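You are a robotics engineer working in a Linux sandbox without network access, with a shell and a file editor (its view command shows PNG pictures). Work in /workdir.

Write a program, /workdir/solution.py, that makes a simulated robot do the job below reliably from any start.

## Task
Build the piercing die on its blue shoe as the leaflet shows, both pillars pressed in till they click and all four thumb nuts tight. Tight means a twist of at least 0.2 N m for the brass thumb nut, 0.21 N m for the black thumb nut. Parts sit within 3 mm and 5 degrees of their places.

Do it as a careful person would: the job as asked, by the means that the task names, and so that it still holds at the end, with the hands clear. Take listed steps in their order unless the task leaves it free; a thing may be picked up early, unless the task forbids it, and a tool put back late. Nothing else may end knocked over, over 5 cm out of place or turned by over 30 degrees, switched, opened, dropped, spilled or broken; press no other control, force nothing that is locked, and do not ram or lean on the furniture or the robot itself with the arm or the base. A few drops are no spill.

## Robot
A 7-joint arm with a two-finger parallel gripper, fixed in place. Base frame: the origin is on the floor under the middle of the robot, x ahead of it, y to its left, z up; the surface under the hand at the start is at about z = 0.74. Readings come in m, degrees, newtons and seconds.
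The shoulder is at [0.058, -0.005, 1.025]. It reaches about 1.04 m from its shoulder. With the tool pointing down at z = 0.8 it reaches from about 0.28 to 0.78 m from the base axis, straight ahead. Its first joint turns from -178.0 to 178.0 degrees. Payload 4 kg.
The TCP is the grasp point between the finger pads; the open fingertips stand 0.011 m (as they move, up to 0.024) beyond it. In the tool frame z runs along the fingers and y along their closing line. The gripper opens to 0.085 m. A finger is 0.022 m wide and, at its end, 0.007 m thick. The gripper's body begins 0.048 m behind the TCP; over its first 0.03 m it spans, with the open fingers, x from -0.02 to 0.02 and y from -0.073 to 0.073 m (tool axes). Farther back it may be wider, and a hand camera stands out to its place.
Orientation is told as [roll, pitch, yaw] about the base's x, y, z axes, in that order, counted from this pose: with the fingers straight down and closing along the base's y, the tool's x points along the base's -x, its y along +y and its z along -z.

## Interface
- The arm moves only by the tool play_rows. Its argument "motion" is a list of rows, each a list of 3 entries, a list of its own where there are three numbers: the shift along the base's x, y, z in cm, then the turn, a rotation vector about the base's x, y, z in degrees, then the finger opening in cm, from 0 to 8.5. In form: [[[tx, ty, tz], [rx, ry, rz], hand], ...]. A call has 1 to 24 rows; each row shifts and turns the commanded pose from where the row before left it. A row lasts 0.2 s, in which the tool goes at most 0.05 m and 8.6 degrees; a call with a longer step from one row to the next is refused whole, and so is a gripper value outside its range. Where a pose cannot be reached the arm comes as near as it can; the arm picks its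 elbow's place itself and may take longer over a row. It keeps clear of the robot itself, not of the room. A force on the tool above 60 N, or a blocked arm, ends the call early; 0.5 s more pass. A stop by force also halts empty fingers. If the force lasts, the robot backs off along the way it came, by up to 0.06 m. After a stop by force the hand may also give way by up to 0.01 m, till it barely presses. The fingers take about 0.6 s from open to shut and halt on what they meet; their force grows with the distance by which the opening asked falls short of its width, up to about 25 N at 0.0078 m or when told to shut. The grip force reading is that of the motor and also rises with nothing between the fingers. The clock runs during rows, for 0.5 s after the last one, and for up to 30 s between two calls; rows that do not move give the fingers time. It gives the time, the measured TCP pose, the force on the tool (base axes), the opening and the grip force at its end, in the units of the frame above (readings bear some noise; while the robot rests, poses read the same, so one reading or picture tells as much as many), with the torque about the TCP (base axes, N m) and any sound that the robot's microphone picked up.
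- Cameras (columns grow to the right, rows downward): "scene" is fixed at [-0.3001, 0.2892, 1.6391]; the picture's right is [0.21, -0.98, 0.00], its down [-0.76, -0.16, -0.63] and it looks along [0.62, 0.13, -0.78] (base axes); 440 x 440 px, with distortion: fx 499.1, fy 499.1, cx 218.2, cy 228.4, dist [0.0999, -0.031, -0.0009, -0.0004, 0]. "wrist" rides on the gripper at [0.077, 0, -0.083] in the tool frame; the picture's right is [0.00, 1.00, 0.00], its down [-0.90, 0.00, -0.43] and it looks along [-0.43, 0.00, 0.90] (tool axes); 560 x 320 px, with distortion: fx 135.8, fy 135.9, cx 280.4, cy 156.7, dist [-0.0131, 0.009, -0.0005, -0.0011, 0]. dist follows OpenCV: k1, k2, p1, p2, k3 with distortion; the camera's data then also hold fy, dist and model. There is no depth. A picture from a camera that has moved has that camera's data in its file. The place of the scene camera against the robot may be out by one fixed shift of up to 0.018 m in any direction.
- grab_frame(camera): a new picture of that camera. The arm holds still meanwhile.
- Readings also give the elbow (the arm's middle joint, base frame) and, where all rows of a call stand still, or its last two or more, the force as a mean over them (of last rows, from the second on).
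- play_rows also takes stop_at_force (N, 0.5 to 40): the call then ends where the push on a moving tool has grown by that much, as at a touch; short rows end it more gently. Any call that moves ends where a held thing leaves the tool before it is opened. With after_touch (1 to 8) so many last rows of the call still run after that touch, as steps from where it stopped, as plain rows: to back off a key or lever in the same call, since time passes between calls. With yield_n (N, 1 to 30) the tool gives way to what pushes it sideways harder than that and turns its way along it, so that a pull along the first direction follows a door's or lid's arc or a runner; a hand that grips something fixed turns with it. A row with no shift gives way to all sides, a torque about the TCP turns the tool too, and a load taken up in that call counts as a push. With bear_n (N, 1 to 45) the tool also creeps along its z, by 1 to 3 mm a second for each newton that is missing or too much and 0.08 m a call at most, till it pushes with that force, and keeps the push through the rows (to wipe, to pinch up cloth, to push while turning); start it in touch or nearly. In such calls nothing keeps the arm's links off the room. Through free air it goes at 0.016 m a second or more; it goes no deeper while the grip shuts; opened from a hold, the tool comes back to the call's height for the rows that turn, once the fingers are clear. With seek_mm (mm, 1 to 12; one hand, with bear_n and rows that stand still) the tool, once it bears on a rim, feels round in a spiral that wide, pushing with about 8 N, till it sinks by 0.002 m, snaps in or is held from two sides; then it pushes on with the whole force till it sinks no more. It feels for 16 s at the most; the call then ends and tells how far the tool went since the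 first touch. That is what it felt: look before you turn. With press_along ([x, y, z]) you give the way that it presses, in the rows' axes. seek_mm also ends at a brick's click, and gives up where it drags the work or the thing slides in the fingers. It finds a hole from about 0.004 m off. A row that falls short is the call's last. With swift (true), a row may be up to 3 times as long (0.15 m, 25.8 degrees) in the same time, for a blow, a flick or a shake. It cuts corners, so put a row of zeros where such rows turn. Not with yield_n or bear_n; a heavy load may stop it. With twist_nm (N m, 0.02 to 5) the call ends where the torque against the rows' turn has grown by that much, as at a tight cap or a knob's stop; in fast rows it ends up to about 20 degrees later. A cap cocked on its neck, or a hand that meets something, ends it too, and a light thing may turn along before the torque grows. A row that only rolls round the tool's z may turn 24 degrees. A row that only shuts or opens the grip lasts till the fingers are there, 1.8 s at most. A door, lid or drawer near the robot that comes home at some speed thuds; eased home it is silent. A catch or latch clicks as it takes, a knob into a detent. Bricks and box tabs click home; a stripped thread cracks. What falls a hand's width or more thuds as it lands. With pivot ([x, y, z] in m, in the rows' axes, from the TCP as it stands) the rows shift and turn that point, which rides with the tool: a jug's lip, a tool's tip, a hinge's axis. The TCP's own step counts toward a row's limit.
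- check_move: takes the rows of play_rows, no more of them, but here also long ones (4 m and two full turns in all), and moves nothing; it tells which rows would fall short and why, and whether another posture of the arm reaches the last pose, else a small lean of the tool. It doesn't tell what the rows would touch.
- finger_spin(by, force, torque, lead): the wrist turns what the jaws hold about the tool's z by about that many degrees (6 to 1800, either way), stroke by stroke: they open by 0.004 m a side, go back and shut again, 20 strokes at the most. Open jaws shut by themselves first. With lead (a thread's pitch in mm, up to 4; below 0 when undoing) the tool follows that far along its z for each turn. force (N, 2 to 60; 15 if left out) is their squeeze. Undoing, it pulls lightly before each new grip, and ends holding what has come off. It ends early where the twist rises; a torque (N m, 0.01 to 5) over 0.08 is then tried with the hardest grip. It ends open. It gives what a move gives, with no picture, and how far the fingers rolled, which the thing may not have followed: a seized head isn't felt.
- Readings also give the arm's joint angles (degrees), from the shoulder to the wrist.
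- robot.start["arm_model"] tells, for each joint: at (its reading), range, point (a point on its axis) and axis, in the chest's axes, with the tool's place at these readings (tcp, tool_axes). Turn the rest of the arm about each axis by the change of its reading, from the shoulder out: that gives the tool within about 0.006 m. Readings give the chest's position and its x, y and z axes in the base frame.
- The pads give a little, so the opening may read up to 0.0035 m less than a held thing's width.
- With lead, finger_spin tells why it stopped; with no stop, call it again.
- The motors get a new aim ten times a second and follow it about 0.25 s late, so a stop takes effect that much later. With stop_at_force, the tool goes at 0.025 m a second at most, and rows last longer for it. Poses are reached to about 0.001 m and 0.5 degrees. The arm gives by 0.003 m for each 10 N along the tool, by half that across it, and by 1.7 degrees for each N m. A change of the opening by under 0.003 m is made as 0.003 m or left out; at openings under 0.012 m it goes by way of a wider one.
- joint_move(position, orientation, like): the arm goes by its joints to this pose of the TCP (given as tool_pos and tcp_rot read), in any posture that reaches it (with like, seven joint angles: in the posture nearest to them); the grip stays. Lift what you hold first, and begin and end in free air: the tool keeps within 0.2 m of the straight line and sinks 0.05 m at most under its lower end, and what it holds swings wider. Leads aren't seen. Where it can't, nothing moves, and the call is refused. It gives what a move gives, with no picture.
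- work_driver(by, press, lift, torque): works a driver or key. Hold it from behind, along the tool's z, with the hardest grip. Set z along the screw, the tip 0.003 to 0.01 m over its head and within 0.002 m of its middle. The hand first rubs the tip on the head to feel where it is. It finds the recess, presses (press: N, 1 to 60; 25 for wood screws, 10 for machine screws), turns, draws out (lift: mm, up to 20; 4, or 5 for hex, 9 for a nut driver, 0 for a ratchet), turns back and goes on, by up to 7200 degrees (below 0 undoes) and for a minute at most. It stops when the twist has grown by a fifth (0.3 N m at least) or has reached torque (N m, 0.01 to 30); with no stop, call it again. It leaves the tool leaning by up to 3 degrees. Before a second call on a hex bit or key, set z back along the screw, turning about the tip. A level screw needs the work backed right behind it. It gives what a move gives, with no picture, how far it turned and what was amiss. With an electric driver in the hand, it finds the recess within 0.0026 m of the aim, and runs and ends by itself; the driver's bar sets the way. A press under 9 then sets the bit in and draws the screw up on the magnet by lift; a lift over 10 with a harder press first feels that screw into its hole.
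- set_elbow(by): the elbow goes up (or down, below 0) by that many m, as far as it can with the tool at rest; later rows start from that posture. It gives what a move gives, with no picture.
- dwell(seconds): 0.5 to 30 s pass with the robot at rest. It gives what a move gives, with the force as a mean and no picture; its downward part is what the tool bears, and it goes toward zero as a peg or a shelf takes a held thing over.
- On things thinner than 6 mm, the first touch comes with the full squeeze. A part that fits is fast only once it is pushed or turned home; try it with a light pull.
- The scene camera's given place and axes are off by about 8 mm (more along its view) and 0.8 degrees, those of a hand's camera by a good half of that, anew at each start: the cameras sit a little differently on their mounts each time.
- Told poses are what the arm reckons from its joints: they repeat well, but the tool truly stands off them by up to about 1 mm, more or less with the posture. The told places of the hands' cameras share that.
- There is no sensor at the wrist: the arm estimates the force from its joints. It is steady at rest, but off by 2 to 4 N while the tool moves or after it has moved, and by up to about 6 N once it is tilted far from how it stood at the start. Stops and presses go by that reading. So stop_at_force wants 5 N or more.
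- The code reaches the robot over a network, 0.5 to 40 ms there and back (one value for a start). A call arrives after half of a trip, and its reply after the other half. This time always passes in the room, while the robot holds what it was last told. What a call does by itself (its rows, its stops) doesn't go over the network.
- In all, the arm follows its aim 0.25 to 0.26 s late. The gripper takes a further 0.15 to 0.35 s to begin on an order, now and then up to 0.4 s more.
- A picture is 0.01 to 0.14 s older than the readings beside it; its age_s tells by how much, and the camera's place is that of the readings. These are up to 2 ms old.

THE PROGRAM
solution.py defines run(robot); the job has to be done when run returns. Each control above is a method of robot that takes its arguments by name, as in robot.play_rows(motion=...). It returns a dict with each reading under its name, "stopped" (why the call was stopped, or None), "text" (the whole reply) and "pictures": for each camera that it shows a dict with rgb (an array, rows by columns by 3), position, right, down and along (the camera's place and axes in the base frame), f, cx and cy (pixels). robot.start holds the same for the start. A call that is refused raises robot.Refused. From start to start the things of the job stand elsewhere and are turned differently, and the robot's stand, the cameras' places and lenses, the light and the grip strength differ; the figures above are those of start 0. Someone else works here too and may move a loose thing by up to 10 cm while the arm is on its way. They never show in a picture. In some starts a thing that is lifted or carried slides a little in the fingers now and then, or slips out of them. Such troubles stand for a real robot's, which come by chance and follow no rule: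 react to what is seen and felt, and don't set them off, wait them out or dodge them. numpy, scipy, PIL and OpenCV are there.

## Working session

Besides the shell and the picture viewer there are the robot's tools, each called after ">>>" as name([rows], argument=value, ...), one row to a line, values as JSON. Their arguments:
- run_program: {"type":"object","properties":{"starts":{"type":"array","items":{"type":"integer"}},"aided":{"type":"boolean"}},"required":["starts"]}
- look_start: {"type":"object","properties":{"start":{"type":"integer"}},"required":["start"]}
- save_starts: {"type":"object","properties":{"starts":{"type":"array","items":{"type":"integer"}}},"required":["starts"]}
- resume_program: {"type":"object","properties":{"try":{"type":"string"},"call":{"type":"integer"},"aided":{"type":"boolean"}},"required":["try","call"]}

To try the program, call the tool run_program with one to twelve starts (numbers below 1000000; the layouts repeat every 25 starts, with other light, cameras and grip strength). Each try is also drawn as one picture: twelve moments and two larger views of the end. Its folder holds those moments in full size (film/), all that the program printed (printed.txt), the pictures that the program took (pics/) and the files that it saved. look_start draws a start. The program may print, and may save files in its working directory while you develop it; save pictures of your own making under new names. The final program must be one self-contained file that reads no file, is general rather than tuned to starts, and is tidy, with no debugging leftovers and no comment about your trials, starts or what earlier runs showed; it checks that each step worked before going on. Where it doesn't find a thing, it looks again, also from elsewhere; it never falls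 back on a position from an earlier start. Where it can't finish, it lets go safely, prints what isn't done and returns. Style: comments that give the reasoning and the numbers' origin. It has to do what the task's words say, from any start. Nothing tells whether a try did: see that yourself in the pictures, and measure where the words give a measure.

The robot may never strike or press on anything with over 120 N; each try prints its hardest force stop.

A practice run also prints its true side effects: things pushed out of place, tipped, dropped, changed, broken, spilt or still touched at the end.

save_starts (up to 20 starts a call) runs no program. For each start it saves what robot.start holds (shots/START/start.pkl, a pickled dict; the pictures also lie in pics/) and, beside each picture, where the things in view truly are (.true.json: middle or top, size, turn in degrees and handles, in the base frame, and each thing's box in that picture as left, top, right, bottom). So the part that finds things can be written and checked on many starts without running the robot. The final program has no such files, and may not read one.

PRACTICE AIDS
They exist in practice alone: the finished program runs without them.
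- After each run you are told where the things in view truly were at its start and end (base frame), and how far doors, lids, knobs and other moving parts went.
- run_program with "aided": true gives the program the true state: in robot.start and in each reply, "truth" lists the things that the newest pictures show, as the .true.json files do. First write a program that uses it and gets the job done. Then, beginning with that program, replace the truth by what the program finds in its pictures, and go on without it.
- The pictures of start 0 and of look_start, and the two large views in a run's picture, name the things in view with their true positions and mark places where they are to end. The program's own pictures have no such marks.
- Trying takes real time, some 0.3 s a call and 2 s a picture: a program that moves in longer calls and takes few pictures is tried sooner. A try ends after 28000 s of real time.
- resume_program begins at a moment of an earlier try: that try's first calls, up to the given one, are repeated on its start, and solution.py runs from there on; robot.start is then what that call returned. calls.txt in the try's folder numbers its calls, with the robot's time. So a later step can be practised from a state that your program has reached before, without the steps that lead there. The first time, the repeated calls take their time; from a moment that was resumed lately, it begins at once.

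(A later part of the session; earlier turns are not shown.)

>>> run_program(starts=[110,111,112,113,114,115,116,117,118,119])

```text
start 110: the program ran to its end; ended at 1552 s after 825 calls; force stops 0; side effects: none; picture: runs/042_start110/film.png
truly, at the start (base frame, m): die spring middle [0.369, -0.242, 0.779], turned 110.0 degrees; die spring middle [0.537, -0.179, 0.779], turned 116.0 degrees; die block middle [0.423, 0.288, 0.76], turned 96.0 degrees; stripper plate middle [0.342, 0.448, 0.758], turned -7.0 degrees; punch holder middle [0.355, 0.07, 0.775], turned -90.0 degrees; shank plate middle [0.329, -0.14, 0.779], turned 85.0 degrees; stop pin middle [0.595, 0.27, 0.785], turned -90.0 degrees; die button middle [0.468, -0.105, 0.76], turned 103.0 degrees; piercing punch middle [0.525, 0.41, 0.785], turned -90.0 degrees; die button middle [0.624, 0.135, 0.76], turned 28.0 degrees; piercing punch middle [0.525, 0.35, 0.785], turned -90.0 degrees; die button middle [0.496, -0.302, 0.76], turned -45.0 degrees; piercing punch middle [0.525, 0.29, 0.785], turned -90.0 degrees; guide pillar middle [0.595, 0.405, 0.825], turned -90.0 degrees; guide pillar middle [0.595, 0.335, 0.825], turned -90.0 degrees; brass thumb nut middle [0.589, -0.104, 0.759], turned -153.0 degrees
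truly, at the end (base frame, m): die spring middle [0.516, -0.028, 0.807], turned 143.0 degrees; die spring middle [0.516, 0.172, 0.807], turned 146.0 degrees; die block middle [0.516, 0.071, 0.782], turned 90.0 degrees; stripper plate middle [0.516, 0.071, 0.796], turned -90.0 degrees; punch holder middle [0.516, 0.071, 0.857], turned -90.0 degrees; shank plate middle [0.516, 0.071, 0.88], turned -90.0 degrees; guide pillar middle [0.516, -0.029, 0.818], turned -121.0 degrees; guide pillar middle [0.516, 0.171, 0.818], turned -105.0 degrees; brass thumb nut middle [0.516, 0.121, 0.81], turned 17.0 degrees; brass thumb nut middle [0.516, 0.021, 0.81], turned 108.0 degrees; black thumb nut middle [0.515, 0.021, 0.879], turned 3.0 degrees; black thumb nut middle [0.516, 0.121, 0.879], turned -69.0 degrees; die shoe middle [0.516, 0.071, 0.781], turned -90.0 degrees; die parts board middle [0.465, 0.071, 0.761], turned -90.0 degrees
The die is built.

start 111: the program ran to its end; ended at 1549 s after 799 calls; force stops 0; side effects: none; picture: runs/042_start111/film.png
truly, at the start (base frame, m): die spring middle [0.428, -0.124, 0.779], turned 90.0 degrees; die spring middle [0.535, -0.193, 0.779], turned -67.0 degrees; die block middle [0.423, 0.422, 0.76], turned 174.0 degrees; stripper plate middle [0.308, 0.329, 0.758], turned 85.0 degrees; punch holder middle [0.367, 0.091, 0.775], turned -93.0 degrees; shank plate middle [0.424, -0.283, 0.779], turned 5.0 degrees; stop pin middle [0.595, 0.27, 0.785], turned -90.0 degrees; die button middle [0.619, 0.115, 0.76], turned 100.0 degrees; piercing punch middle [0.525, 0.41, 0.785], turned -90.0 degrees; die button middle [0.434, -0.072, 0.76], turned 151.0 degrees; piercing punch middle [0.525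, 0.35, 0.785], turned -90.0 degrees; die button middle [0.301, -0.234, 0.76], turned 83.0 degrees; piercing punch middle [0.525, 0.29, 0.785], turned -90.0 degrees; guide pillar middle [0.595, 0.405, 0.825], turned -90.0 degrees; guide pillar middle [0.595, 0.335, 0.825], turned -90.0 degrees; brass thumb nut middle [0.661, -0.281, 0.75], turned -111.0 degrees
truly, at the end (base frame, m): die spring middle [0.515, 0.169, 0.807], turned 122.0 degrees; die spring middle [0.516, -0.031, 0.807], turned -51.0 degrees; die block middle [0.515, 0.069, 0.782], turned -90.0 degrees; stripper plate middle [0.515, 0.07, 0.796], turned 90.0 degrees; punch holder middle [0.515, 0.069, 0.857], turned -90.0 degrees; shank plate middle [0.515, 0.069, 0.88], turned 90.0 degrees; guide pillar middle [0.515, -0.031, 0.818], turned -121.0 degrees; guide pillar middle [0.515, 0.169, 0.818], turned -106.0 degrees; brass thumb nut middle [0.515, 0.019, 0.81], turned -1.0 degrees; brass thumb nut middle [0.515, 0.119, 0.81], turned 51.0 degrees; black thumb nut middle [0.515, 0.019, 0.879], turned -5.0 degrees; black thumb nut middle [0.515, 0.119, 0.879], turned -105.0 degrees; die shoe middle [0.515, 0.069, 0.781], turned -90.0 degrees; die parts board middle [0.465, 0.07, 0.761], turned -90.0 degrees; piercing die leaflet middle [0.768, 0.035, 0.873], turned -89.0 degrees
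The die is built.

start 112: the program ran to its end; ended at 1591 s after 826 calls; force stops 0; side effects: none; picture: runs/042_start112/film.png
truly, at the start (base frame, m): die spring middle [0.584, 0.385, 0.779], turned 179.0 degrees; die spring middle [0.73, 0.269, 0.779], turned -10.0 degrees; die block middle [0.173, 0.59, 0.76], turned -45.0 degrees; stripper plate middle [0.059, 0.563, 0.758], turned 119.0 degrees; punch holder middle [0.313, 0.296, 0.775], turned -66.0 degrees; shank plate middle [0.537, 0.077, 0.779], turned -127.0 degrees; stop pin middle [0.336, 0.647, 0.785], turned -45.0 degrees; die button middle [0.592, 0.313, 0.76], turned -83.0 degrees; piercing punch middle [0.187, 0.696, 0.785], turned -45.0 degrees; die button middle [0.457, 0.173, 0.76], turned 32.0 degrees; piercing punch middle [0.23, 0.654, 0.785], turned -45.0 degrees; die button middle [0.526, 0.164, 0.76], turned 134.0 degrees; piercing punch middle [0.272, 0.612, 0.785], turned -45.0 degrees; guide pillar middle [0.24, 0.742, 0.825], turned -45.0 degrees; guide pillar middle [0.29, 0.693, 0.825], turned -45.0 degrees; brass thumb nut middle [0.167, 0.375, 0.759], turned -79.0 degrees
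truly, at the end (base frame, m): die spring middle [0.35, 0.521, 0.807], turned -152.0 degrees; die spring middle [0.492, 0.379, 0.807], turned 20.0 degrees; die block middle [0.421, 0.449, 0.782], turned -45.0 degrees; stripper plate middle [0.421, 0.449, 0.796], turned 135.0 degrees; punch holder middle [0.421, 0.449, 0.857], turned -45.0 degrees; shank plate middle [0.421, 0.449, 0.88], turned -45.0 degrees; guide pillar middle [0.492, 0.378, 0.818], turned -75.0 degrees; guide pillar middle [0.35, 0.52, 0.818], turned -60.0 degrees; brass thumb nut middle [0.386, 0.485, 0.81], turned 56.0 degrees; brass thumb nut middle [0.456, 0.414, 0.81], turned 107.0 degrees; black thumb nut middle [0.386, 0.485, 0.879], turned -102.0 degrees; black thumb nut middle [0.456, 0.414, 0.879], turned 154.0 degrees; die parts board middle [0.385, 0.414, 0.761], turned -45.0 degrees; die shoe middle [0.421, 0.449, 0.781], turned -45.0 degrees
The die is built.

start 113: the program ran to its end; ended at 1792 s after 894 calls; force stops 0; side effects: none; picture: runs/042_start113/film.png
truly, at the start (base frame, m): die spring middle [0.54, 0.228, 0.779], turned -123.0 degrees; die spring middle [0.566, 0.382, 0.779], turned -135.0 degrees; die block middle [0.12, 0.53, 0.76], turned 96.0 degrees; stripper plate middle [0.094, 0.407, 0.758], turned -44.0 degrees; punch holder middle [0.291, 0.307, 0.775], turned -68.0 degrees; shank plate middle [0.493, 0.045, 0.779], turned -51.0 degrees; stop pin middle [0.336, 0.576, 0.785], turned -45.0 degrees; die button middle [0.376, 0.184, 0.76], turned -8.0 degrees; piercing punch middle [0.187, 0.626, 0.785], turned -45.0 degrees; die button middle [0.482, 0.473, 0.76], turned -54.0 degrees; piercing punch middle [0.23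, 0.583, 0.785], turned -45.0 degrees; die button middle [0.724, 0.257, 0.76], turned 0.0 degrees; piercing punch middle [0.272, 0.541, 0.785], turned -45.0 degrees; guide pillar middle [0.24, 0.672, 0.825], turned -45.0 degrees; guide pillar middle [0.29, 0.622, 0.825], turned -45.0 degrees; brass thumb nut middle [0.699, 0.211, 0.759], turned 108.0 degrees
truly, at the end (base frame, m): die spring middle [0.351, 0.449, 0.807], turned -93.0 degrees; die spring middle [0.493, 0.307, 0.807], turned -135.0 degrees; die block middle [0.421, 0.378, 0.782], turned 135.0 degrees; stripper plate middle [0.422, 0.378, 0.796], turned -45.0 degrees; punch holder middle [0.422, 0.377, 0.857], turned -45.0 degrees; shank plate middle [0.422, 0.377, 0.88], turned 135.0 degrees; guide pillar middle [0.492, 0.307, 0.818], turned -95.0 degrees; guide pillar middle [0.351, 0.448, 0.818], turned -61.0 degrees; black thumb nut middle [0.457, 0.342, 0.879], turned 164.0 degrees; black thumb nut middle [0.386, 0.413, 0.879], turned -79.0 degrees; die parts board middle [0.386, 0.342, 0.761], turned -45.0 degrees; die shoe middle [0.421, 0.378, 0.781], turned -45.0 degrees
The die is built.

start 114: the program ran to its end; ended at 1529 s after 793 calls; force stops 0; side effects: none; picture: runs/042_start114/film.png
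truly, at the start (base frame, m): die spring middle [0.576, 0.305, 0.779], turned 132.0 degrees; die spring middle [0.716, 0.232, 0.779], turned 90.0 degrees; die block middle [0.164, 0.45, 0.76], turned -140.0 degrees; stripper plate middle [0.032, 0.51, 0.758], turned -153.0 degrees; punch holder middle [0.308, 0.265, 0.775], turned -45.0 degrees; shank plate middle [0.541, 0.118, 0.779], turned 24.0 degrees; stop pin middle [0.336, 0.576, 0.785], turned -45.0 degrees; die button middle [0.438, 0.075, 0.76], turned -12.0 degrees; piercing punch middle [0.187, 0.626, 0.785], turned -45.0 degrees; die button middle [0.499, 0.418, 0.76], turned 1.0 degrees; piercing punch middle [0.23, 0.583, 0.785], turned -45.0 degrees; die button middle [0.624, 0.229, 0.76], turned -145.0 degrees; piercing punch middle [0.272, 0.541, 0.785], turned -45.0 degrees; guide pillar middle [0.24, 0.672, 0.825], turned -45.0 degrees; guide pillar middle [0.29, 0.622, 0.825], turned -45.0 degrees; brass thumb nut middle [0.655, 0.255, 0.759], turned -169.0 degrees
truly, at the end (base frame, m): die spring middle [0.351, 0.449, 0.807], turned 163.0 degrees; die spring middle [0.493, 0.307, 0.807], turned 103.0 degrees; die block middle [0.421, 0.378, 0.782], turned -45.0 degrees; stripper plate middle [0.421, 0.379, 0.796], turned -45.0 degrees; punch holder middle [0.421, 0.378, 0.857], turned -45.0 degrees; shank plate middle [0.421, 0.378, 0.88], turned 135.0 degrees; guide pillar middle [0.492, 0.307, 0.818], turned -91.0 degrees; guide pillar middle [0.351, 0.449, 0.818], turned -61.0 degrees; black thumb nut middle [0.386, 0.413, 0.879], turned -95.0 degrees; black thumb nut middle [0.457, 0.343, 0.879], turned 85.0 degrees; die parts board middle [0.386, 0.343, 0.761], turned -45.0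 degrees; die shoe middle [0.421, 0.378, 0.781], turned -45.0 degrees
The die is built.

start 115: the program ran to its end; ended at 1490 s after 768 calls; force stops 0; side effects: none; picture: runs/042_start115/film.png
truly, at the start (base frame, m): die spring middle [0.529, 0.231, 0.779], turned 143.0 degrees; die spring middle [0.712, 0.247, 0.779], turned -42.0 degrees; die block middle [0.194, 0.583, 0.76], turned -66.0 degrees; stripper plate middle [0.141, 0.499, 0.758], turned 127.0 degrees; punch holder middle [0.33, 0.346, 0.775], turned -61.0 degrees; shank plate middle [0.535, 0.137, 0.779], turned -51.0 degrees; stop pin middle [0.336, 0.647, 0.785], turned -45.0 degrees; die button middle [0.251, 0.313, 0.76], turned 130.0 degrees; piercing punch middle [0.187, 0.696, 0.785], turned -45.0 degrees; die button middle [0.395, 0.173, 0.76], turned 162.0 degrees; piercing punch middle [0.23, 0.654, 0.785], turned -45.0 degrees; die button middle [0.744, 0.28, 0.76], turned -31.0 degrees; piercing punch middle [0.272, 0.612, 0.785], turned -45.0 degrees; guide pillar middle [0.24, 0.742, 0.825], turned -45.0 degrees; guide pillar middle [0.29, 0.693, 0.825], turned -45.0 degrees; brass thumb nut middle [0.46, 0.087, 0.759], turned 159.0 degrees
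truly, at the end (base frame, m): die spring middle [0.35, 0.521, 0.807], turned 172.0 degrees; die spring middle [0.492, 0.379, 0.807], turned -12.0 degrees; die block middle [0.421, 0.449, 0.782], turned -45.0 degrees; stripper plate middle [0.42, 0.45, 0.796], turned 135.0 degrees; punch holder middle [0.42, 0.449, 0.857], turned -45.0 degrees; shank plate middle [0.42, 0.45, 0.88], turned 135.0 degrees; guide pillar middle [0.491, 0.379, 0.818], turned -76.0 degrees; guide pillar middle [0.35, 0.52, 0.818], turned -60.0 degrees; black thumb nut middle [0.456, 0.414, 0.879], turned -169.0 degrees; black thumb nut middle [0.385, 0.485, 0.879], turned 127.0 degrees; die parts board middle [0.385, 0.414, 0.761], turned -45.0 degrees; die shoe middle [0.421, 0.449, 0.781], turned -45.0 degrees
The die is built.

start 116: the program ran to its end; ended at 1493 s after 783 calls; force stops 0; side effects: none; picture: runs/042_start116/film.png
truly, at the start (base frame, m): die spring middle [0.564, 0.447, 0.779], turned 162.0 degrees; die spring middle [0.614, 0.204, 0.779], turned 1.0 degrees; die block middle [0.129, 0.629, 0.76], turned -66.0 degrees; stripper plate middle [0.196, 0.486, 0.758], turned -153.0 degrees; punch holder middle [0.343, 0.301, 0.775], turned -45.0 degrees; shank plate middle [0.573, 0.071, 0.779], turned 48.0 degrees; stop pin middle [0.371, 0.612, 0.785], turned -45.0 degrees; die button middle [0.569, 0.312, 0.76], turned 53.0 degrees; piercing punch middle [0.223, 0.661, 0.785], turned -45.0 degrees; die button middle [0.452, 0.279, 0.76], turned -168.0 degrees; piercing punch middle [0.265, 0.619, 0.785], turned -45.0 degrees; die button middle [0.405, 0.316, 0.76], turned 54.0 degrees; piercing punch middle [0.308, 0.576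, 0.785], turned -45.0 degrees; guide pillar middle [0.276, 0.707, 0.825], turned -45.0 degrees; guide pillar middle [0.325, 0.658, 0.825], turned -45.0 degrees; brass thumb nut middle [0.425, 0.135, 0.759], turned -177.0 degrees
truly, at the end (base frame, m): die spring middle [0.386, 0.485, 0.807], turned 176.0 degrees; die spring middle [0.528, 0.343, 0.807], turned 16.0 degrees; die block middle [0.457, 0.414, 0.782], turned -45.0 degrees; stripper plate middle [0.457, 0.414, 0.796], turned -45.0 degrees; punch holder middle [0.456, 0.414, 0.857], turned -45.0 degrees; shank plate middle [0.456, 0.414, 0.88], turned 135.0 degrees; guide pillar middle [0.527, 0.343, 0.818], turned -91.0 degrees; guide pillar middle [0.386, 0.484, 0.818], turned -61.0 degrees; brass thumb nut middle [0.492, 0.378, 0.81], turned -9.0 degrees; brass thumb nut middle [0.421, 0.449, 0.81], turned 111.0 degrees; black thumb nut middle [0.492, 0.378, 0.879], turned -42.0 degrees; black thumb nut middle [0.421, 0.449, 0.879], turned -120.0 degrees; die parts board middle [0.421, 0.378, 0.761], turned -45.0 degrees; die shoe middle [0.456, 0.414, 0.781], turned -45.0 degrees
The die is built.

start 117: the program ran to its end; ended at 1817 s after 936 calls; force stops 0; side effects: none; picture: runs/042_start117/film.png
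truly, at the start (base frame, m): die spring middle [0.48, 0.254, 0.779], turned -24.0 degrees; die spring middle [0.537, 0.199, 0.779], turned 41.0 degrees; die block middle [0.279, 0.484, 0.76], turned -45.0 degrees; stripper plate middle [0.19, 0.428, 0.758], turned 44.0 degrees; punch holder middle [0.409, 0.176, 0.775], turned -56.0 degrees; shank plate middle [0.608, 0.099, 0.779], turned 45.0 degrees; stop pin middle [0.442, 0.541, 0.785], turned -45.0 degrees; die button middle [0.672, -0.028, 0.76], turned -150.0 degrees; piercing punch middle [0.293, 0.59, 0.785], turned -45.0 degrees; die button middle [0.571, 0.139, 0.76], turned -112.0 degrees; piercing punch middle [0.336, 0.548, 0.785], turned -45.0 degrees; die button middle [0.831, 0.187, 0.76], turned 161.0 degrees; piercing punch middle [0.378, 0.506, 0.785], turned -45.0 degrees; guide pillar middle [0.346, 0.636, 0.825], turned -45.0 degrees; guide pillar middle [0.396, 0.587, 0.825], turned -45.0 degrees; brass thumb nut middle [0.754, 0.247, 0.759], turned -91.0 degrees
truly, at the end (base frame, m): die spring middle [0.457, 0.413, 0.807], turned -9.0 degrees; die spring middle [0.598, 0.272, 0.807], turned 40.0 degrees; die block middle [0.527, 0.342, 0.782], turned 135.0 degrees; stripper plate middle [0.527, 0.343, 0.796], turned -45.0 degrees; punch holder middle [0.527, 0.343, 0.857], turned -45.0 degrees; shank plate middle [0.527, 0.342, 0.88], turned -45.0 degrees; guide pillar middle [0.598, 0.272, 0.818], turned -74.0 degrees; guide pillar middle [0.456, 0.414, 0.818], turned -59.0 degrees; brass thumb nut middle [0.562, 0.308, 0.81], turned 19.0 degrees; brass thumb nut middle [0.492, 0.378, 0.81], turned -110.0 degrees; black thumb nut middle [0.492, 0.378, 0.879], turned -27.0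 degrees; black thumb nut middle [0.562, 0.307, 0.879], turned 104.0 degrees; die parts board middle [0.492, 0.308, 0.761], turned -45.0 degrees; die shoe middle [0.527, 0.343, 0.781], turned -45.0 degrees
The die is built.

start 118: the program ran to its end; ended at 1425 s after 754 calls; force stops 0; side effects: none; picture: runs/042_start118/film.png
truly, at the start (base frame, m): die spring middle [0.648, 0.188, 0.779], turned -45.0 degrees; die spring middle [0.55, 0.199, 0.779], turned -36.0 degrees; die block middle [0.194, 0.386, 0.76], turned 35.0 degrees; stripper plate middle [0.064, 0.493, 0.758], turned 177.0 degrees; punch holder middle [0.345, 0.25, 0.775], turned 119.0 degrees; shank plate middle [0.499, 0.067, 0.779], turned -45.0 degrees; stop pin middle [0.336, 0.576, 0.785], turned -45.0 degrees; die button middle [0.586, 0.037, 0.76], turned -128.0 degrees; piercing punch middle [0.187, 0.626, 0.785], turned -45.0 degrees; die button middle [0.469, 0.161, 0.76], turned 122.0 degrees; piercing punch middle [0.23, 0.583, 0.785], turned -45.0 degrees; die button middle [0.554, 0.255, 0.76], turned -36.0 degrees; piercing punch middle [0.272, 0.541, 0.785], turned -45.0 degrees; guide pillar middle [0.24, 0.672, 0.825], turned -45.0 degrees; guide pillar middle [0.29, 0.622, 0.825], turned -45.0 degrees; brass thumb nut middle [0.503, 0.429, 0.759], turned -165.0 degrees
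truly, at the end (base frame, m): die spring middle [0.35, 0.449, 0.807], turned 0.0 degrees; die spring middle [0.492, 0.308, 0.807], turned -36.0 degrees; die block middle [0.421, 0.378, 0.782], turned 135.0 degrees; stripper plate middle [0.421, 0.379, 0.796], turned 135.0 degrees; punch holder middle [0.422, 0.378, 0.857], turned 135.0 degrees; shank plate middle [0.421, 0.378, 0.88], turned 135.0 degrees; guide pillar middle [0.492, 0.307, 0.818], turned -90.0 degrees; guide pillar middle [0.351, 0.449, 0.818], turned -61.0 degrees; black thumb nut middle [0.386, 0.414, 0.879], turned -151.0 degrees; black thumb nut middle [0.457, 0.342, 0.879], turned 160.0 degrees; die parts board middle [0.386, 0.343, 0.761], turned -45.0 degrees; die shoe middle [0.421, 0.378, 0.781], turned -45.0 degrees
The die is built.

start 119: the program ran to its end; ended at 1825 s after 925 calls; force stops 0; side effects: none; picture: runs/042_start119/film.png
truly, at the start (base frame, m): die spring middle [0.525, 0.146, 0.779], turned 84.0 degrees; die spring middle [0.596, 0.243, 0.779], turned -44.0 degrees; die block middle [0.226, 0.417, 0.76], turned 35.0 degrees; stripper plate middle [0.143, 0.627, 0.758], turned -4.0 degrees; punch holder middle [0.413, 0.291, 0.775], turned -53.0 degrees; shank plate middle [0.716, 0.182, 0.779], turned 53.0 degrees; stop pin middle [0.371, 0.612, 0.785], turned -45.0 degrees; die button middle [0.462, 0.154, 0.76], turned 106.0 degrees; piercing punch middle [0.223, 0.661, 0.785], turned -45.0 degrees; die button middle [0.666, 0.385, 0.76], turned 145.0 degrees; piercing punch middle [0.265, 0.619, 0.785], turned -45.0 degrees; die button middle [0.615, 0.051, 0.76], turned 129.0 degrees; piercing punch middle [0.308, 0.576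, 0.785], turned -45.0 degrees; guide pillar middle [0.276, 0.707, 0.825], turned -45.0 degrees; guide pillar middle [0.325, 0.658, 0.825], turned -45.0 degrees; brass thumb nut middle [0.502, 0.488, 0.759], turned 114.0 degrees
truly, at the end (base frame, m): die spring middle [0.385, 0.484, 0.807], turned 131.0 degrees; die spring middle [0.527, 0.343, 0.807], turned -43.0 degrees; die block middle [0.457, 0.413, 0.782], turned 135.0 degrees; stripper plate middle [0.457, 0.413, 0.796], turned 135.0 degrees; punch holder middle [0.457, 0.413, 0.857], turned -45.0 degrees; shank plate middle [0.457, 0.413, 0.88], turned 135.0 degrees; guide pillar middle [0.527, 0.343, 0.818], turned -90.0 degrees; guide pillar middle [0.386, 0.484, 0.818], turned -61.0 degrees; black thumb nut middle [0.492, 0.378, 0.879], turned -164.0 degrees; black thumb nut middle [0.422, 0.449, 0.879], turned -45.0 degrees; die parts board middle [0.421, 0.378, 0.761], turned -45.0 degrees; die shoe middle [0.457, 0.414, 0.781], turned -45.0 degrees
The die is built.
```

```bash
cd /workdir; cmp solution.py dev/final_042.py && echo same; ls runs | tail -15; ls runs/042_start113 2>/dev/null | head; wc -l runs/042_start*/calls.txt; free -g
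```

```text
same
041_start107
041_start108
041_start109
041_start98
041_start99
042_start110
042_start111
042_start112
042_start113
042_start114
042_start115
042_start116
042_start117
042_start118
042_start119
calls.txt
film
film.png
pics
printed.txt
solution.py
   825 runs/042_start110/calls.txt
   799 runs/042_start111/calls.txt
   826 runs/042_start112/calls.txt
   894 runs/042_start113/calls.txt
   793 runs/042_start114/calls.txt
   768 runs/042_start115/calls.txt
   783 runs/042_start116/calls.txt
   936 runs/042_start117/calls.txt
   754 runs/042_start118/calls.txt
   925 runs/042_start119/calls.txt
  8303 total
               total        used        free      shared  buff/cache   available
Mem:               3           0           2           0           0           3
Swap:              0           0           0
```

View /workdir/runs/042_start113/film.png

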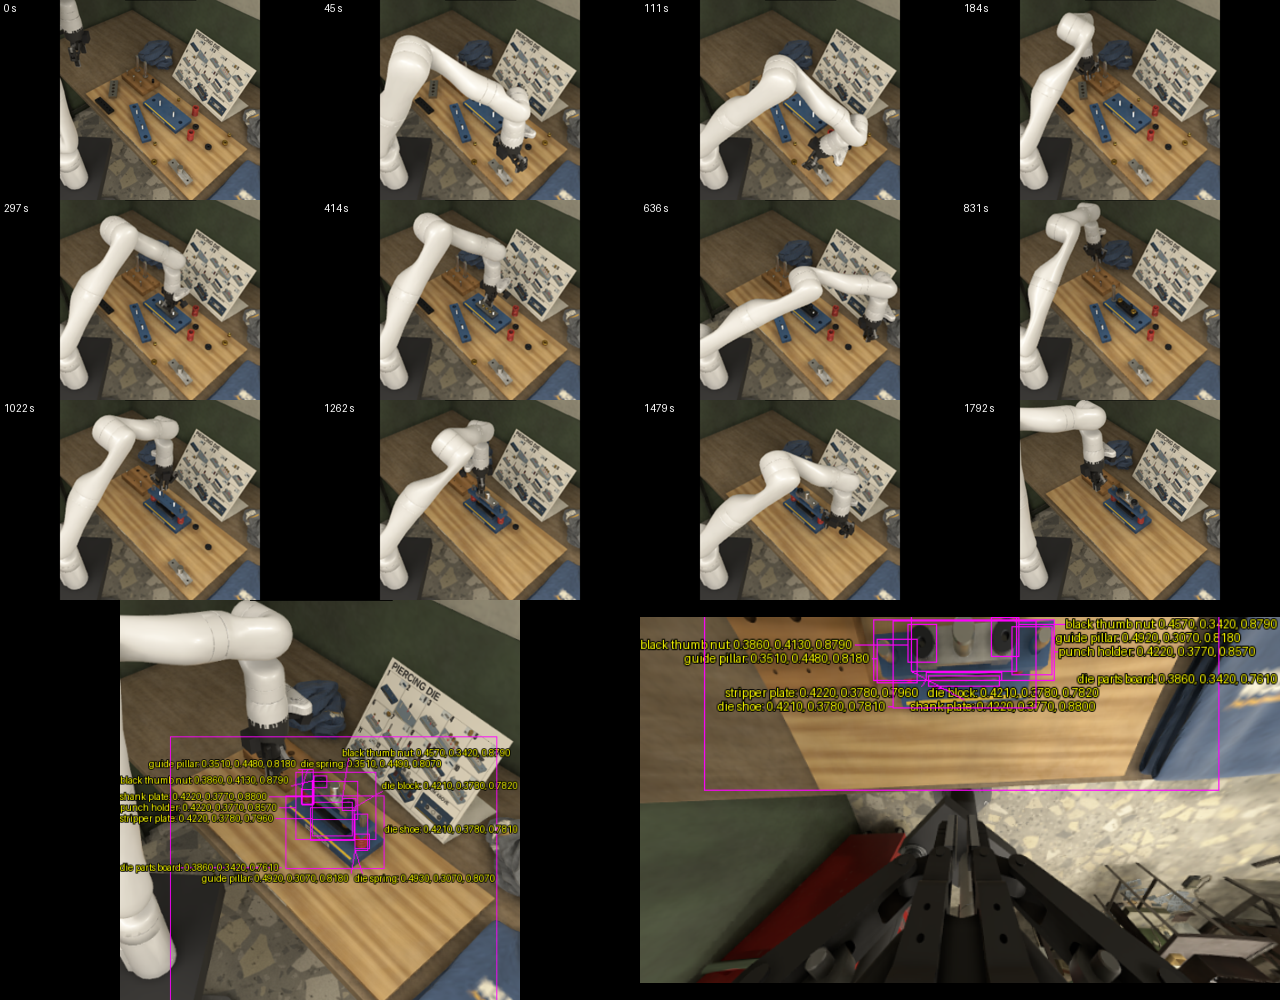

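```bash
cd /workdir; for s in 110 111 112 113 114 115 116 117 118 119; do echo "== $s"; cat runs/042_start$s/printed.txt | cut -c1-400; done; head -30 runs/042_start113/calls.txt | cut -c1-300; ls runs/042_start113/pics | head; ls runs/042_start113/pics | wc -l
```

```text
== 110
The die is built.
== 111
The die is built.
== 112
The die is built.
== 113
The die is built.
== 114
The die is built.
== 115
The die is built.
== 116
The die is built.
== 117
The die is built.
== 118
The die is built.
== 119
The die is built.
1 0.0 s grab_frame
2 5.8 s joint_move
3 5.8 s grab_frame
4 11.8 s play_rows
5 11.8 s grab_frame
6 15.3 s play_rows
7 15.4 s grab_frame
8 19.3 s play_rows
9 19.4 s grab_frame
10 23.3 s play_rows
11 23.4 s grab_frame
12 24.7 s play_rows
13 26.4 s play_rows
14 28.6 s play_rows
15 31.3 s play_rows
16 32.4 s play_rows
17 34.3 s play_rows
18 38.0 s play_rows
19 38.0 s grab_frame
20 41.4 s play_rows
21 41.5 s grab_frame
22 45.2 s play_rows
23 45.3 s grab_frame
24 48.9 s play_rows
25 48.9 s grab_frame
26 51.9 s play_rows
27 51.9 s grab_frame
28 55.5 s play_rows
29 55.5 s grab_frame
30 59.3 s play_rows
000_scene.json
000_scene.png
000_wrist.json
000_wrist.png
001_scene.json
001_scene.png
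004_wrist.json
004_wrist.png
007_wrist.json
007_wrist.png
292
```

>>> run_program(starts=[120,121,122,123,124,125,126,127,128,129])

```text
start 120: the program ran to its end; ended at 1685 s after 874 calls; force stops 0; side effects: none; picture: runs/043_start120/film.png
truly, at the start (base frame, m): die spring middle [0.557, -0.207, 0.779], turned 176.0 degrees; die spring middle [0.695, -0.307, 0.755], turned 102.0 degrees; die block middle [0.442, 0.278, 0.76], turned 71.0 degrees; stripper plate middle [0.33, 0.246, 0.758], turned 111.0 degrees; punch holder middle [0.334, -0.011, 0.775], turned -64.0 degrees; shank plate middle [0.301, -0.26, 0.779], turned -112.0 degrees; stop pin middle [0.595, 0.22, 0.785], turned -90.0 degrees; die button middle [0.635, 0.144, 0.76], turned -46.0 degrees; piercing punch middle [0.525, 0.36, 0.785], turned -90.0 degrees; die button middle [0.611, -0.034, 0.76], turned 45.0 degrees; piercing punch middle [0.525, 0.3, 0.785], turned -90.0 degrees; die button middle [0.446, -0.163, 0.76], turned -44.0 degrees; piercing punch middle [0.525, 0.24, 0.785], turned -90.0 degrees; guide pillar middle [0.595, 0.355, 0.825], turned -90.0 degrees; guide pillar middle [0.595, 0.285, 0.825], turned -90.0 degrees; brass thumb nut middle [0.502, -0.134, 0.759], turned -98.0 degrees
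truly, at the end (base frame, m): die spring middle [0.516, 0.12, 0.807], turned -155.0 degrees; die spring middle [0.516, -0.08, 0.807], turned 120.0 degrees; die block middle [0.516, 0.02, 0.782], turned 90.0 degrees; stripper plate middle [0.516, 0.02, 0.796], turned -90.0 degrees; punch holder middle [0.516, 0.02, 0.857], turned 90.0 degrees; shank plate middle [0.516, 0.02, 0.88], turned 90.0 degrees; guide pillar middle [0.516, -0.08, 0.818], turned -136.0 degrees; guide pillar middle [0.516, 0.12, 0.818], turned -106.0 degrees; brass thumb nut middle [0.516, -0.03, 0.81], turned 114.0 degrees; brass thumb nut middle [0.516, 0.07, 0.81], turned 141.0 degrees; black thumb nut middle [0.516, 0.07, 0.879], turned 92.0 degrees; black thumb nut middle [0.515, -0.03, 0.879], turned -95.0 degrees; die shoe middle [0.516, 0.02, 0.781], turned -90.0 degrees; die parts board middle [0.465, 0.02, 0.761], turned -90.0 degrees; piercing die leaflet middle [0.783, 0.016, 0.873], turned -87.0 degrees
The die is built.

start 121: the program ran to its end; ended at 1624 s after 843 calls; force stops 0; side effects: none; picture: runs/043_start121/film.png
truly, at the start (base frame, m): die spring middle [0.662, 0.212, 0.779], turned 18.0 degrees; die spring middle [0.716, 0.243, 0.779], turned 45.0 degrees; die block middle [0.11, 0.543, 0.76], turned -130.0 degrees; stripper plate middle [0.118, 0.415, 0.758], turned 9.0 degrees; punch holder middle [0.321, 0.314, 0.775], turned 140.0 degrees; shank plate middle [0.372, 0.109, 0.779], turned -39.0 degrees; stop pin middle [0.336, 0.576, 0.785], turned -45.0 degrees; die button middle [0.639, 0.127, 0.76], turned 92.0 degrees; piercing punch middle [0.187, 0.626, 0.785], turned -45.0 degrees; die button middle [0.458,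 0.454, 0.76], turned 86.0 degrees; piercing punch middle [0.23, 0.583, 0.785], turned -45.0 degrees; die button middle [0.521, 0.107, 0.76], turned -130.0 degrees; piercing punch middle [0.272, 0.541, 0.785], turned -45.0 degrees; guide pillar middle [0.24, 0.672, 0.825], turned -45.0 degrees; guide pillar middle [0.29, 0.622, 0.825], turned -45.0 degrees; brass thumb nut middle [0.571, 0.004, 0.759], turned -54.0 degrees
truly, at the end (base frame, m): die spring middle [0.35, 0.449, 0.807], turned 61.0 degrees; die spring middle [0.492, 0.308, 0.807], turned 29.0 degrees; die block middle [0.421, 0.378, 0.782], turned -45.0 degrees; stripper plate middle [0.421, 0.378, 0.796], turned 135.0 degrees; punch holder middle [0.421, 0.378, 0.857], turned 135.0 degrees; shank plate middle [0.422, 0.378, 0.88], turned 135.0 degrees; guide pillar middle [0.492, 0.307, 0.818], turned -91.0 degrees; guide pillar middle [0.35, 0.449, 0.818], turned -61.0 degrees; black thumb nut middle [0.456, 0.342, 0.879], turned 101.0 degrees; black thumb nut middle [0.386, 0.413, 0.879], turned 12.0 degrees; die parts board middle [0.385, 0.343, 0.761], turned -45.0 degrees; die shoe middle [0.421, 0.378, 0.781], turned -45.0 degrees
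The die is built.

start 122: the program ran to its end; ended at 1438 s after 758 calls; force stops 0; side effects: none; picture: runs/043_start122/film.png
truly, at the start (base frame, m): die spring middle [0.759, 0.192, 0.779], turned 158.0 degrees; die spring middle [0.615, 0.324, 0.779], turned -29.0 degrees; die block middle [0.148, 0.541, 0.76], turned 108.0 degrees; stripper plate middle [0.146, 0.375, 0.758], turned 101.0 degrees; punch holder middle [0.343, 0.23, 0.775], turned -45.0 degrees; shank plate middle [0.501, 0.059, 0.779], turned 41.0 degrees; stop pin middle [0.371, 0.541, 0.785], turned -45.0 degrees; die button middle [0.459, 0.456, 0.76], turned 99.0 degrees; piercing punch middle [0.223, 0.59, 0.785], turned -45.0 degrees; die button middle [0.345, 0.293, 0.76], turned -67.0 degrees; piercing punch middle [0.265, 0.548, 0.785], turned -45.0 degrees; die button middle [0.583, 0.057, 0.76], turned 8.0 degrees; piercing punch middle [0.308, 0.506, 0.785], turned -45.0 degrees; guide pillar middle [0.276, 0.636, 0.825], turned -45.0 degrees; guide pillar middle [0.325, 0.587, 0.825], turned -45.0 degrees; brass thumb nut middle [0.482, 0.182, 0.759], turned 179.0 degrees
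truly, at the end (base frame, m): die spring middle [0.528, 0.272, 0.807], turned 173.0 degrees; die spring middle [0.386, 0.414, 0.807], turned -14.0 degrees; die block middle [0.457, 0.343, 0.782], turned -45.0 degrees; stripper plate middle [0.457, 0.343, 0.796], turned -45.0 degrees; punch holder middle [0.457, 0.343, 0.857], turned -45.0 degrees; shank plate middle [0.457, 0.343, 0.88], turned -45.0 degrees; guide pillar middle [0.527, 0.272, 0.818], turned -91.0 degrees; guide pillar middle [0.386, 0.414, 0.818], turned -59.0 degrees; black thumb nut middle [0.422, 0.378, 0.879], turned 178.0 degrees; black thumb nut middle [0.492, 0.307, 0.879], turned -163.0 degrees; die parts board middle [0.421, 0.308, 0.761], turned -45.0 degrees; die shoe middle [0.457, 0.343, 0.781], turned -45.0 degrees
The die is built.

start 123: the program ran to its end; ended at 1783 s after 923 calls; force stops 0; side effects: none; picture: runs/043_start123/film.png
truly, at the start (base frame, m): die spring middle [0.703, 0.154, 0.779], turned 86.0 degrees; die spring middle [0.692, 0.269, 0.779], turned -35.0 degrees; die block middle [0.244, 0.52, 0.76], turned -45.0 degrees; stripper plate middle [0.104, 0.513, 0.758], turned -152.0 degrees; punch holder middle [0.317, 0.291, 0.775], turned -31.0 degrees; shank plate middle [0.523, 0.124, 0.779], turned -68.0 degrees; stop pin middle [0.407, 0.576, 0.785], turned -45.0 degrees; die button middle [0.434, 0.17, 0.76], turned -73.0 degrees; piercing punch middle [0.258, 0.626, 0.785], turned -45.0 degrees; die button middle [0.581, 0.037, 0.76], turned -36.0 degrees; piercing punch middle [0.301, 0.583, 0.785], turned -45.0 degrees; die button middle [0.815, 0.213, 0.76], turned -142.0 degrees; piercing punch middle [0.343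, 0.541, 0.785], turned -45.0 degrees; guide pillar middle [0.311, 0.672, 0.825], turned -45.0 degrees; guide pillar middle [0.361, 0.622, 0.825], turned -45.0 degrees; brass thumb nut middle [0.617, 0.17, 0.759], turned 118.0 degrees
truly, at the end (base frame, m): die spring middle [0.421, 0.45, 0.807], turned 116.0 degrees; die spring middle [0.563, 0.307, 0.807], turned -36.0 degrees; die block middle [0.492, 0.379, 0.782], turned 135.0 degrees; stripper plate middle [0.492, 0.378, 0.796], turned 135.0 degrees; punch holder middle [0.491, 0.378, 0.857], turned -45.0 degrees; shank plate middle [0.491, 0.378, 0.88], turned -45.0 degrees; guide pillar middle [0.562, 0.308, 0.818], turned -90.0 degrees; guide pillar middle [0.421, 0.449, 0.818], turned -60.0 degrees; brass thumb nut middle [0.527, 0.343, 0.81], turned -90.0 degrees; brass thumb nut middle [0.456, 0.414, 0.81], turned 173.0 degrees; black thumb nut middle [0.456, 0.414, 0.879], turned 121.0 degrees; black thumb nut middle [0.527, 0.343, 0.879], turned -102.0 degrees; die parts board middle [0.456, 0.343, 0.761], turned -45.0 degrees; die shoe middle [0.492, 0.378, 0.781], turned -45.0 degrees
The die is built.

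start 124: the program ran to its end; ended at 1943 s after 962 calls; force stops 0; side effects: none; picture: runs/043_start124/film.png
truly, at the start (base frame, m): die spring middle [0.822, 0.235, 0.779], turned 116.0 degrees; die spring middle [0.627, 0.372, 0.779], turned -156.0 degrees; die block middle [0.185, 0.602, 0.76], turned 138.0 degrees; stripper plate middle [0.147, 0.467, 0.758], turned 75.0 degrees; punch holder middle [0.378, 0.265, 0.775], turned -45.0 degrees; shank plate middle [0.561, 0.029, 0.779], turned -78.0 degrees; stop pin middle [0.407, 0.576, 0.785], turned -45.0 degrees; die button middle [0.546, 0.448, 0.76], turned 134.0 degrees; piercing punch middle [0.258, 0.626, 0.785], turned -45.0 degrees; die button middle [0.414, 0.343, 0.76], turned -159.0 degrees; piercing punch middle [0.301, 0.583, 0.785], turned -45.0 degrees; die button middle [0.78, 0.142, 0.76], turned 66.0 degrees; piercing punch middle [0.343, 0.541, 0.785], turned -45.0 degrees; guide pillar middle [0.311, 0.672, 0.825], turned -45.0 degrees; guide pillar middle [0.361, 0.622, 0.825], turned -45.0 degrees; brass thumb nut middle [0.674, 0.349, 0.759], turned 72.0 degrees
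truly, at the end (base frame, m): die spring middle [0.562, 0.308, 0.807], turned 132.0 degrees; die spring middle [0.421, 0.448, 0.807], turned -135.0 degrees; die block middle [0.492, 0.378, 0.782], turned -45.0 degrees; stripper plate middle [0.492, 0.378, 0.796], turned -45.0 degrees; punch holder middle [0.492, 0.378, 0.857], turned -45.0 degrees; shank plate middle [0.492, 0.378, 0.88], turned -45.0 degrees; guide pillar middle [0.562, 0.307, 0.818], turned -90.0 degrees; guide pillar middle [0.421, 0.449, 0.818], turned -60.0 degrees; brass thumb nut middle [0.527, 0.343, 0.81], turned -121.0 degrees; brass thumb nut middle [0.456, 0.413, 0.81], turned -32.0 degrees; black thumb nut middle [0.457, 0.413, 0.879], turned 22.0 degrees; black thumb nut middle [0.527, 0.342, 0.879], turned 138.0 degrees; die parts board middle [0.456, 0.343, 0.761], turned -45.0 degrees; die shoe middle [0.491, 0.378, 0.781], turned -45.0 degrees
The die is built.

start 125: the program ran to its end; ended at 1580 s after 817 calls; force stops 0; side effects: none; picture: runs/043_start125/film.png
truly, at the start (base frame, m): die spring middle [0.554, 0.414, 0.779], turned 138.0 degrees; die spring middle [0.662, 0.174, 0.779], turned 73.0 degrees; die block middle [0.09, 0.631, 0.76], turned -66.0 degrees; stripper plate middle [0.073, 0.524, 0.758], turned -54.0 degrees; punch holder middle [0.252, 0.308, 0.775], turned -55.0 degrees; shank plate middle [0.48, 0.197, 0.779], turned 15.0 degrees; stop pin middle [0.301, 0.612, 0.785], turned -45.0 degrees; die button middle [0.561, 0.298, 0.76], turned -166.0 degrees; piercing punch middle [0.152, 0.661, 0.785], turned -45.0 degrees; die button middle [0.304, 0.352, 0.76], turned -65.0 degrees; piercing punch middle [0.194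, 0.619, 0.785], turned -45.0 degrees; die button middle [0.699, 0.276, 0.76], turned 59.0 degrees; piercing punch middle [0.237, 0.576, 0.785], turned -45.0 degrees; guide pillar middle [0.205, 0.707, 0.825], turned -45.0 degrees; guide pillar middle [0.255, 0.658, 0.825], turned -45.0 degrees; brass thumb nut middle [0.556, 0.062, 0.759], turned 163.0 degrees
truly, at the end (base frame, m): die spring middle [0.456, 0.343, 0.807], turned 146.0 degrees; die spring middle [0.314, 0.485, 0.807], turned 118.0 degrees; die block middle [0.385, 0.414, 0.782], turned -45.0 degrees; stripper plate middle [0.385, 0.414, 0.796], turned 135.0 degrees; punch holder middle [0.385, 0.413, 0.857], turned -45.0 degrees; shank plate middle [0.385, 0.414, 0.88], turned 135.0 degrees; guide pillar middle [0.314, 0.484, 0.818], turned -61.0 degrees; guide pillar middle [0.456, 0.343, 0.818], turned -75.0 degrees; black thumb nut middle [0.42, 0.378, 0.879], turned -149.0 degrees; black thumb nut middle [0.35, 0.449, 0.879], turned 35.0 degrees; die shoe middle [0.385, 0.414, 0.781], turned -45.0 degrees; die parts board middle [0.35, 0.378, 0.761], turned -45.0 degrees
The die is built.

start 126: the program ran to its end; ended at 1443 s after 754 calls; force stops 0; side effects: none; picture: runs/043_start126/film.png
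truly, at the start (base frame, m): die spring middle [0.426, 0.242, 0.779], turned -126.0 degrees; die spring middle [0.67, 0.293, 0.779], turned -33.0 degrees; die block middle [0.134, 0.525, 0.76], turned -77.0 degrees; stripper plate middle [0.045, 0.461, 0.758], turned -64.0 degrees; punch holder middle [0.274, 0.274, 0.775], turned 121.0 degrees; shank plate middle [0.441, 0.1, 0.779], turned 121.0 degrees; stop pin middle [0.301, 0.612, 0.785], turned -45.0 degrees; die button middle [0.54, 0.409, 0.76], turned -73.0 degrees; piercing punch middle [0.152, 0.661, 0.785], turned -45.0 degrees; die button middle [0.712, 0.209, 0.76], turned -10.0 degrees; piercing punch middle [0.194, 0.619, 0.785], turned -45.0 degrees; die button middle [0.571, 0.186, 0.76], turned 168.0 degrees; piercing punch middle [0.237, 0.576, 0.785], turned -45.0 degrees; guide pillar middle [0.205, 0.707, 0.825], turned -45.0 degrees; guide pillar middle [0.255, 0.658, 0.825], turned -45.0 degrees; brass thumb nut middle [0.529, 0.048, 0.759], turned 93.0 degrees
truly, at the end (base frame, m): die spring middle [0.316, 0.486, 0.807], turned -96.0 degrees; die spring middle [0.457, 0.345, 0.807], turned -9.0 degrees; die block middle [0.386, 0.415, 0.782], turned -45.0 degrees; stripper plate middle [0.385, 0.415, 0.796], turned -45.0 degrees; punch holder middle [0.385, 0.415, 0.857], turned 135.0 degrees; shank plate middle [0.385, 0.415, 0.88], turned -45.0 degrees; guide pillar middle [0.315, 0.485, 0.818], turned -61.0 degrees; guide pillar middle [0.456, 0.344, 0.818], turned -76.0 degrees; black thumb nut middle [0.421, 0.379, 0.879], turned -64.0 degrees; black thumb nut middle [0.35, 0.45, 0.879], turned -26.0 degrees; die shoe middle [0.386, 0.414, 0.781], turned -45.0 degrees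; die parts board middle [0.35, 0.379, 0.761], turned -45.0 degrees
The die is built.

start 127: the program ran to its end; ended at 1886 s after 963 calls; force stops 0; side effects: none; picture: runs/043_start127/film.png
truly, at the start (base frame, m): die spring middle [0.583, 0.143, 0.779], turned 48.0 degrees; die spring middle [0.813, 0.314, 0.755], turned -50.0 degrees; die block middle [0.165, 0.491, 0.76], turned 4.0 degrees; stripper plate middle [0.203, 0.669, 0.755], turned 67.0 degrees; punch holder middle [0.411, 0.315, 0.775], turned 134.0 degrees; shank plate middle [0.569, 0.067, 0.779], turned -45.0 degrees; stop pin middle [0.407, 0.576, 0.785], turned -45.0 degrees; die button middle [0.347, 0.25, 0.76], turned -167.0 degrees; piercing punch middle [0.258, 0.626, 0.785], turned -45.0 degrees; die button middle [0.467, 0.116, 0.76], turned -127.0 degrees; piercing punch middle [0.301, 0.583, 0.785], turned -45.0 degrees; die button middle [0.678, 0.344, 0.76], turned 1.0 degrees; piercing punch middle [0.343, 0.541, 0.785], turned -45.0 degrees; guide pillar middle [0.311, 0.672, 0.825], turned -45.0 degrees; guide pillar middle [0.361, 0.622, 0.825], turned -45.0 degrees; brass thumb nut middle [0.658, 0.389, 0.759], turned 153.0 degrees
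truly, at the end (base frame, m): die spring middle [0.42, 0.449, 0.807], turned 80.0 degrees; die spring middle [0.562, 0.306, 0.807], turned -114.0 degrees; die block middle [0.492, 0.377, 0.782], turned 135.0 degrees; stripper plate middle [0.491, 0.378, 0.796], turned -45.0 degrees; punch holder middle [0.491, 0.378, 0.857], turned 135.0 degrees; shank plate middle [0.491, 0.378, 0.88], turned -46.0 degrees; guide pillar middle [0.562, 0.307, 0.818], turned -90.0 degrees; guide pillar middle [0.421, 0.449, 0.818], turned -60.0 degrees; black thumb nut middle [0.456, 0.414, 0.879], turned 169.0 degrees; black thumb nut middle [0.526, 0.343, 0.879], turned 50.0 degrees; die parts board middle [0.456, 0.343, 0.761], turned -45.0 degrees; die shoe middle [0.491, 0.378, 0.781], turned -45.0 degrees
The die is built.

start 128: the program ran to its end; ended at 1488 s after 785 calls; force stops 0; side effects: none; picture: runs/043_start128/film.png
truly, at the start (base frame, m): die spring middle [0.501, -0.261, 0.779], turned -37.0 degrees; die spring middle [0.609, -0.225, 0.779], turned 43.0 degrees; die block middle [0.347, 0.221, 0.76], turned -164.0 degrees; stripper plate middle [0.329, 0.131, 0.758], turned -4.0 degrees; punch holder middle [0.355, -0.08, 0.775], turned -90.0 degrees; shank plate middle [0.35, -0.355, 0.779], turned -90.0 degrees; stop pin middle [0.595, 0.12, 0.785], turned -90.0 degrees; die button middle [0.611, -0.087, 0.76], turned 102.0 degrees; piercing punch middle [0.525, 0.26, 0.785], turned -90.0 degrees; die button middle [0.648, -0.163, 0.76], turned 127.0 degrees; piercing punch middle [0.525, 0.2, 0.785], turned -90.0 degrees; die button middle [0.352, -0.227, 0.76], turned -72.0 degrees; piercing punch middle [0.525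, 0.14, 0.785], turned -90.0 degrees; guide pillar middle [0.595, 0.255, 0.825], turned -90.0 degrees; guide pillar middle [0.595, 0.185, 0.825], turned -90.0 degrees; brass thumb nut middle [0.305, -0.243, 0.759], turned 9.0 degrees
truly, at the end (base frame, m): die spring middle [0.514, -0.18, 0.807], turned -9.0 degrees; die spring middle [0.515, 0.02, 0.807], turned 58.0 degrees; die block middle [0.514, -0.08, 0.782], turned 90.0 degrees; stripper plate middle [0.515, -0.08, 0.796], turned -90.0 degrees; punch holder middle [0.515, -0.08, 0.857], turned -90.0 degrees; shank plate middle [0.515, -0.081, 0.88], turned -90.0 degrees; guide pillar middle [0.515, 0.02, 0.818], turned -121.0 degrees; guide pillar middle [0.515, -0.18, 0.818], turned -119.0 degrees; brass thumb nut middle [0.515, -0.03, 0.81], turned -167.0 degrees; brass thumb nut middle [0.515, -0.13, 0.81], turned -117.0 degrees; black thumb nut middle [0.514, -0.13, 0.879], turned -92.0 degrees; black thumb nut middle [0.515, -0.03, 0.879], turned 11.0 degrees; die shoe middle [0.515, -0.08, 0.781], turned -90.0 degrees; die parts board middle [0.465, -0.08, 0.761], turned -90.0 degrees; piercing die leaflet middle [0.782, -0.102, 0.873], turned -92.0 degrees
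The die is built.

start 129: the program ran to its end; ended at 1650 s after 862 calls; force stops 0; side effects: none; picture: runs/043_start129/film.png
truly, at the start (base frame, m): die spring middle [0.628, -0.123, 0.779], turned 90.0 degrees; die spring middle [0.627, -0.247, 0.779], turned 17.0 degrees; die block middle [0.369, 0.084, 0.76], turned 84.0 degrees; stripper plate middle [0.33, 0.221, 0.758], turned -160.0 degrees; punch holder middle [0.385, -0.2, 0.775], turned 75.0 degrees; shank plate middle [0.35, -0.405, 0.779], turned -90.0 degrees; stop pin middle [0.595, 0.07, 0.785], turned -90.0 degrees; die button middle [0.512, -0.282, 0.76], turned -13.0 degrees; piercing punch middle [0.525, 0.21, 0.785], turned -90.0 degrees; die button middle [0.545, -0.401, 0.76], turned -45.0 degrees; piercing punch middle [0.525, 0.15, 0.785], turned -90.0 degrees; die button middle [0.458, -0.366, 0.76], turned -127.0 degrees; piercing punch middle [0.525, 0.09, 0.785], turned -90.0 degrees; guide pillar middle [0.595, 0.205, 0.825], turned -90.0 degrees; guide pillar middle [0.595, 0.135, 0.825], turned -90.0 degrees; brass thumb nut middle [0.281, -0.421, 0.759], turned -69.0 degrees
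truly, at the end (base frame, m): die spring middle [0.516, -0.029, 0.807], turned 97.0 degrees; die spring middle [0.516, -0.229, 0.807], turned 17.0 degrees; die block middle [0.515, -0.13, 0.782], turned -90.0 degrees; stripper plate middle [0.515, -0.129, 0.796], turned 90.0 degrees; punch holder middle [0.516, -0.129, 0.857], turned 90.0 degrees; shank plate middle [0.516, -0.129, 0.88], turned 90.0 degrees; guide pillar middle [0.516, -0.23, 0.818], turned -135.0 degrees; guide pillar middle [0.516, -0.03, 0.818], turned -104.0 degrees; black thumb nut middle [0.516, -0.079, 0.879], turned -147.0 degrees; black thumb nut middle [0.515, -0.179, 0.879], turned 42.0 degrees; die parts board middle [0.466, -0.13, 0.761], turned -90.0 degrees; die shoe middle [0.516, -0.13, 0.781], turned -90.0 degrees
The die is built.
```

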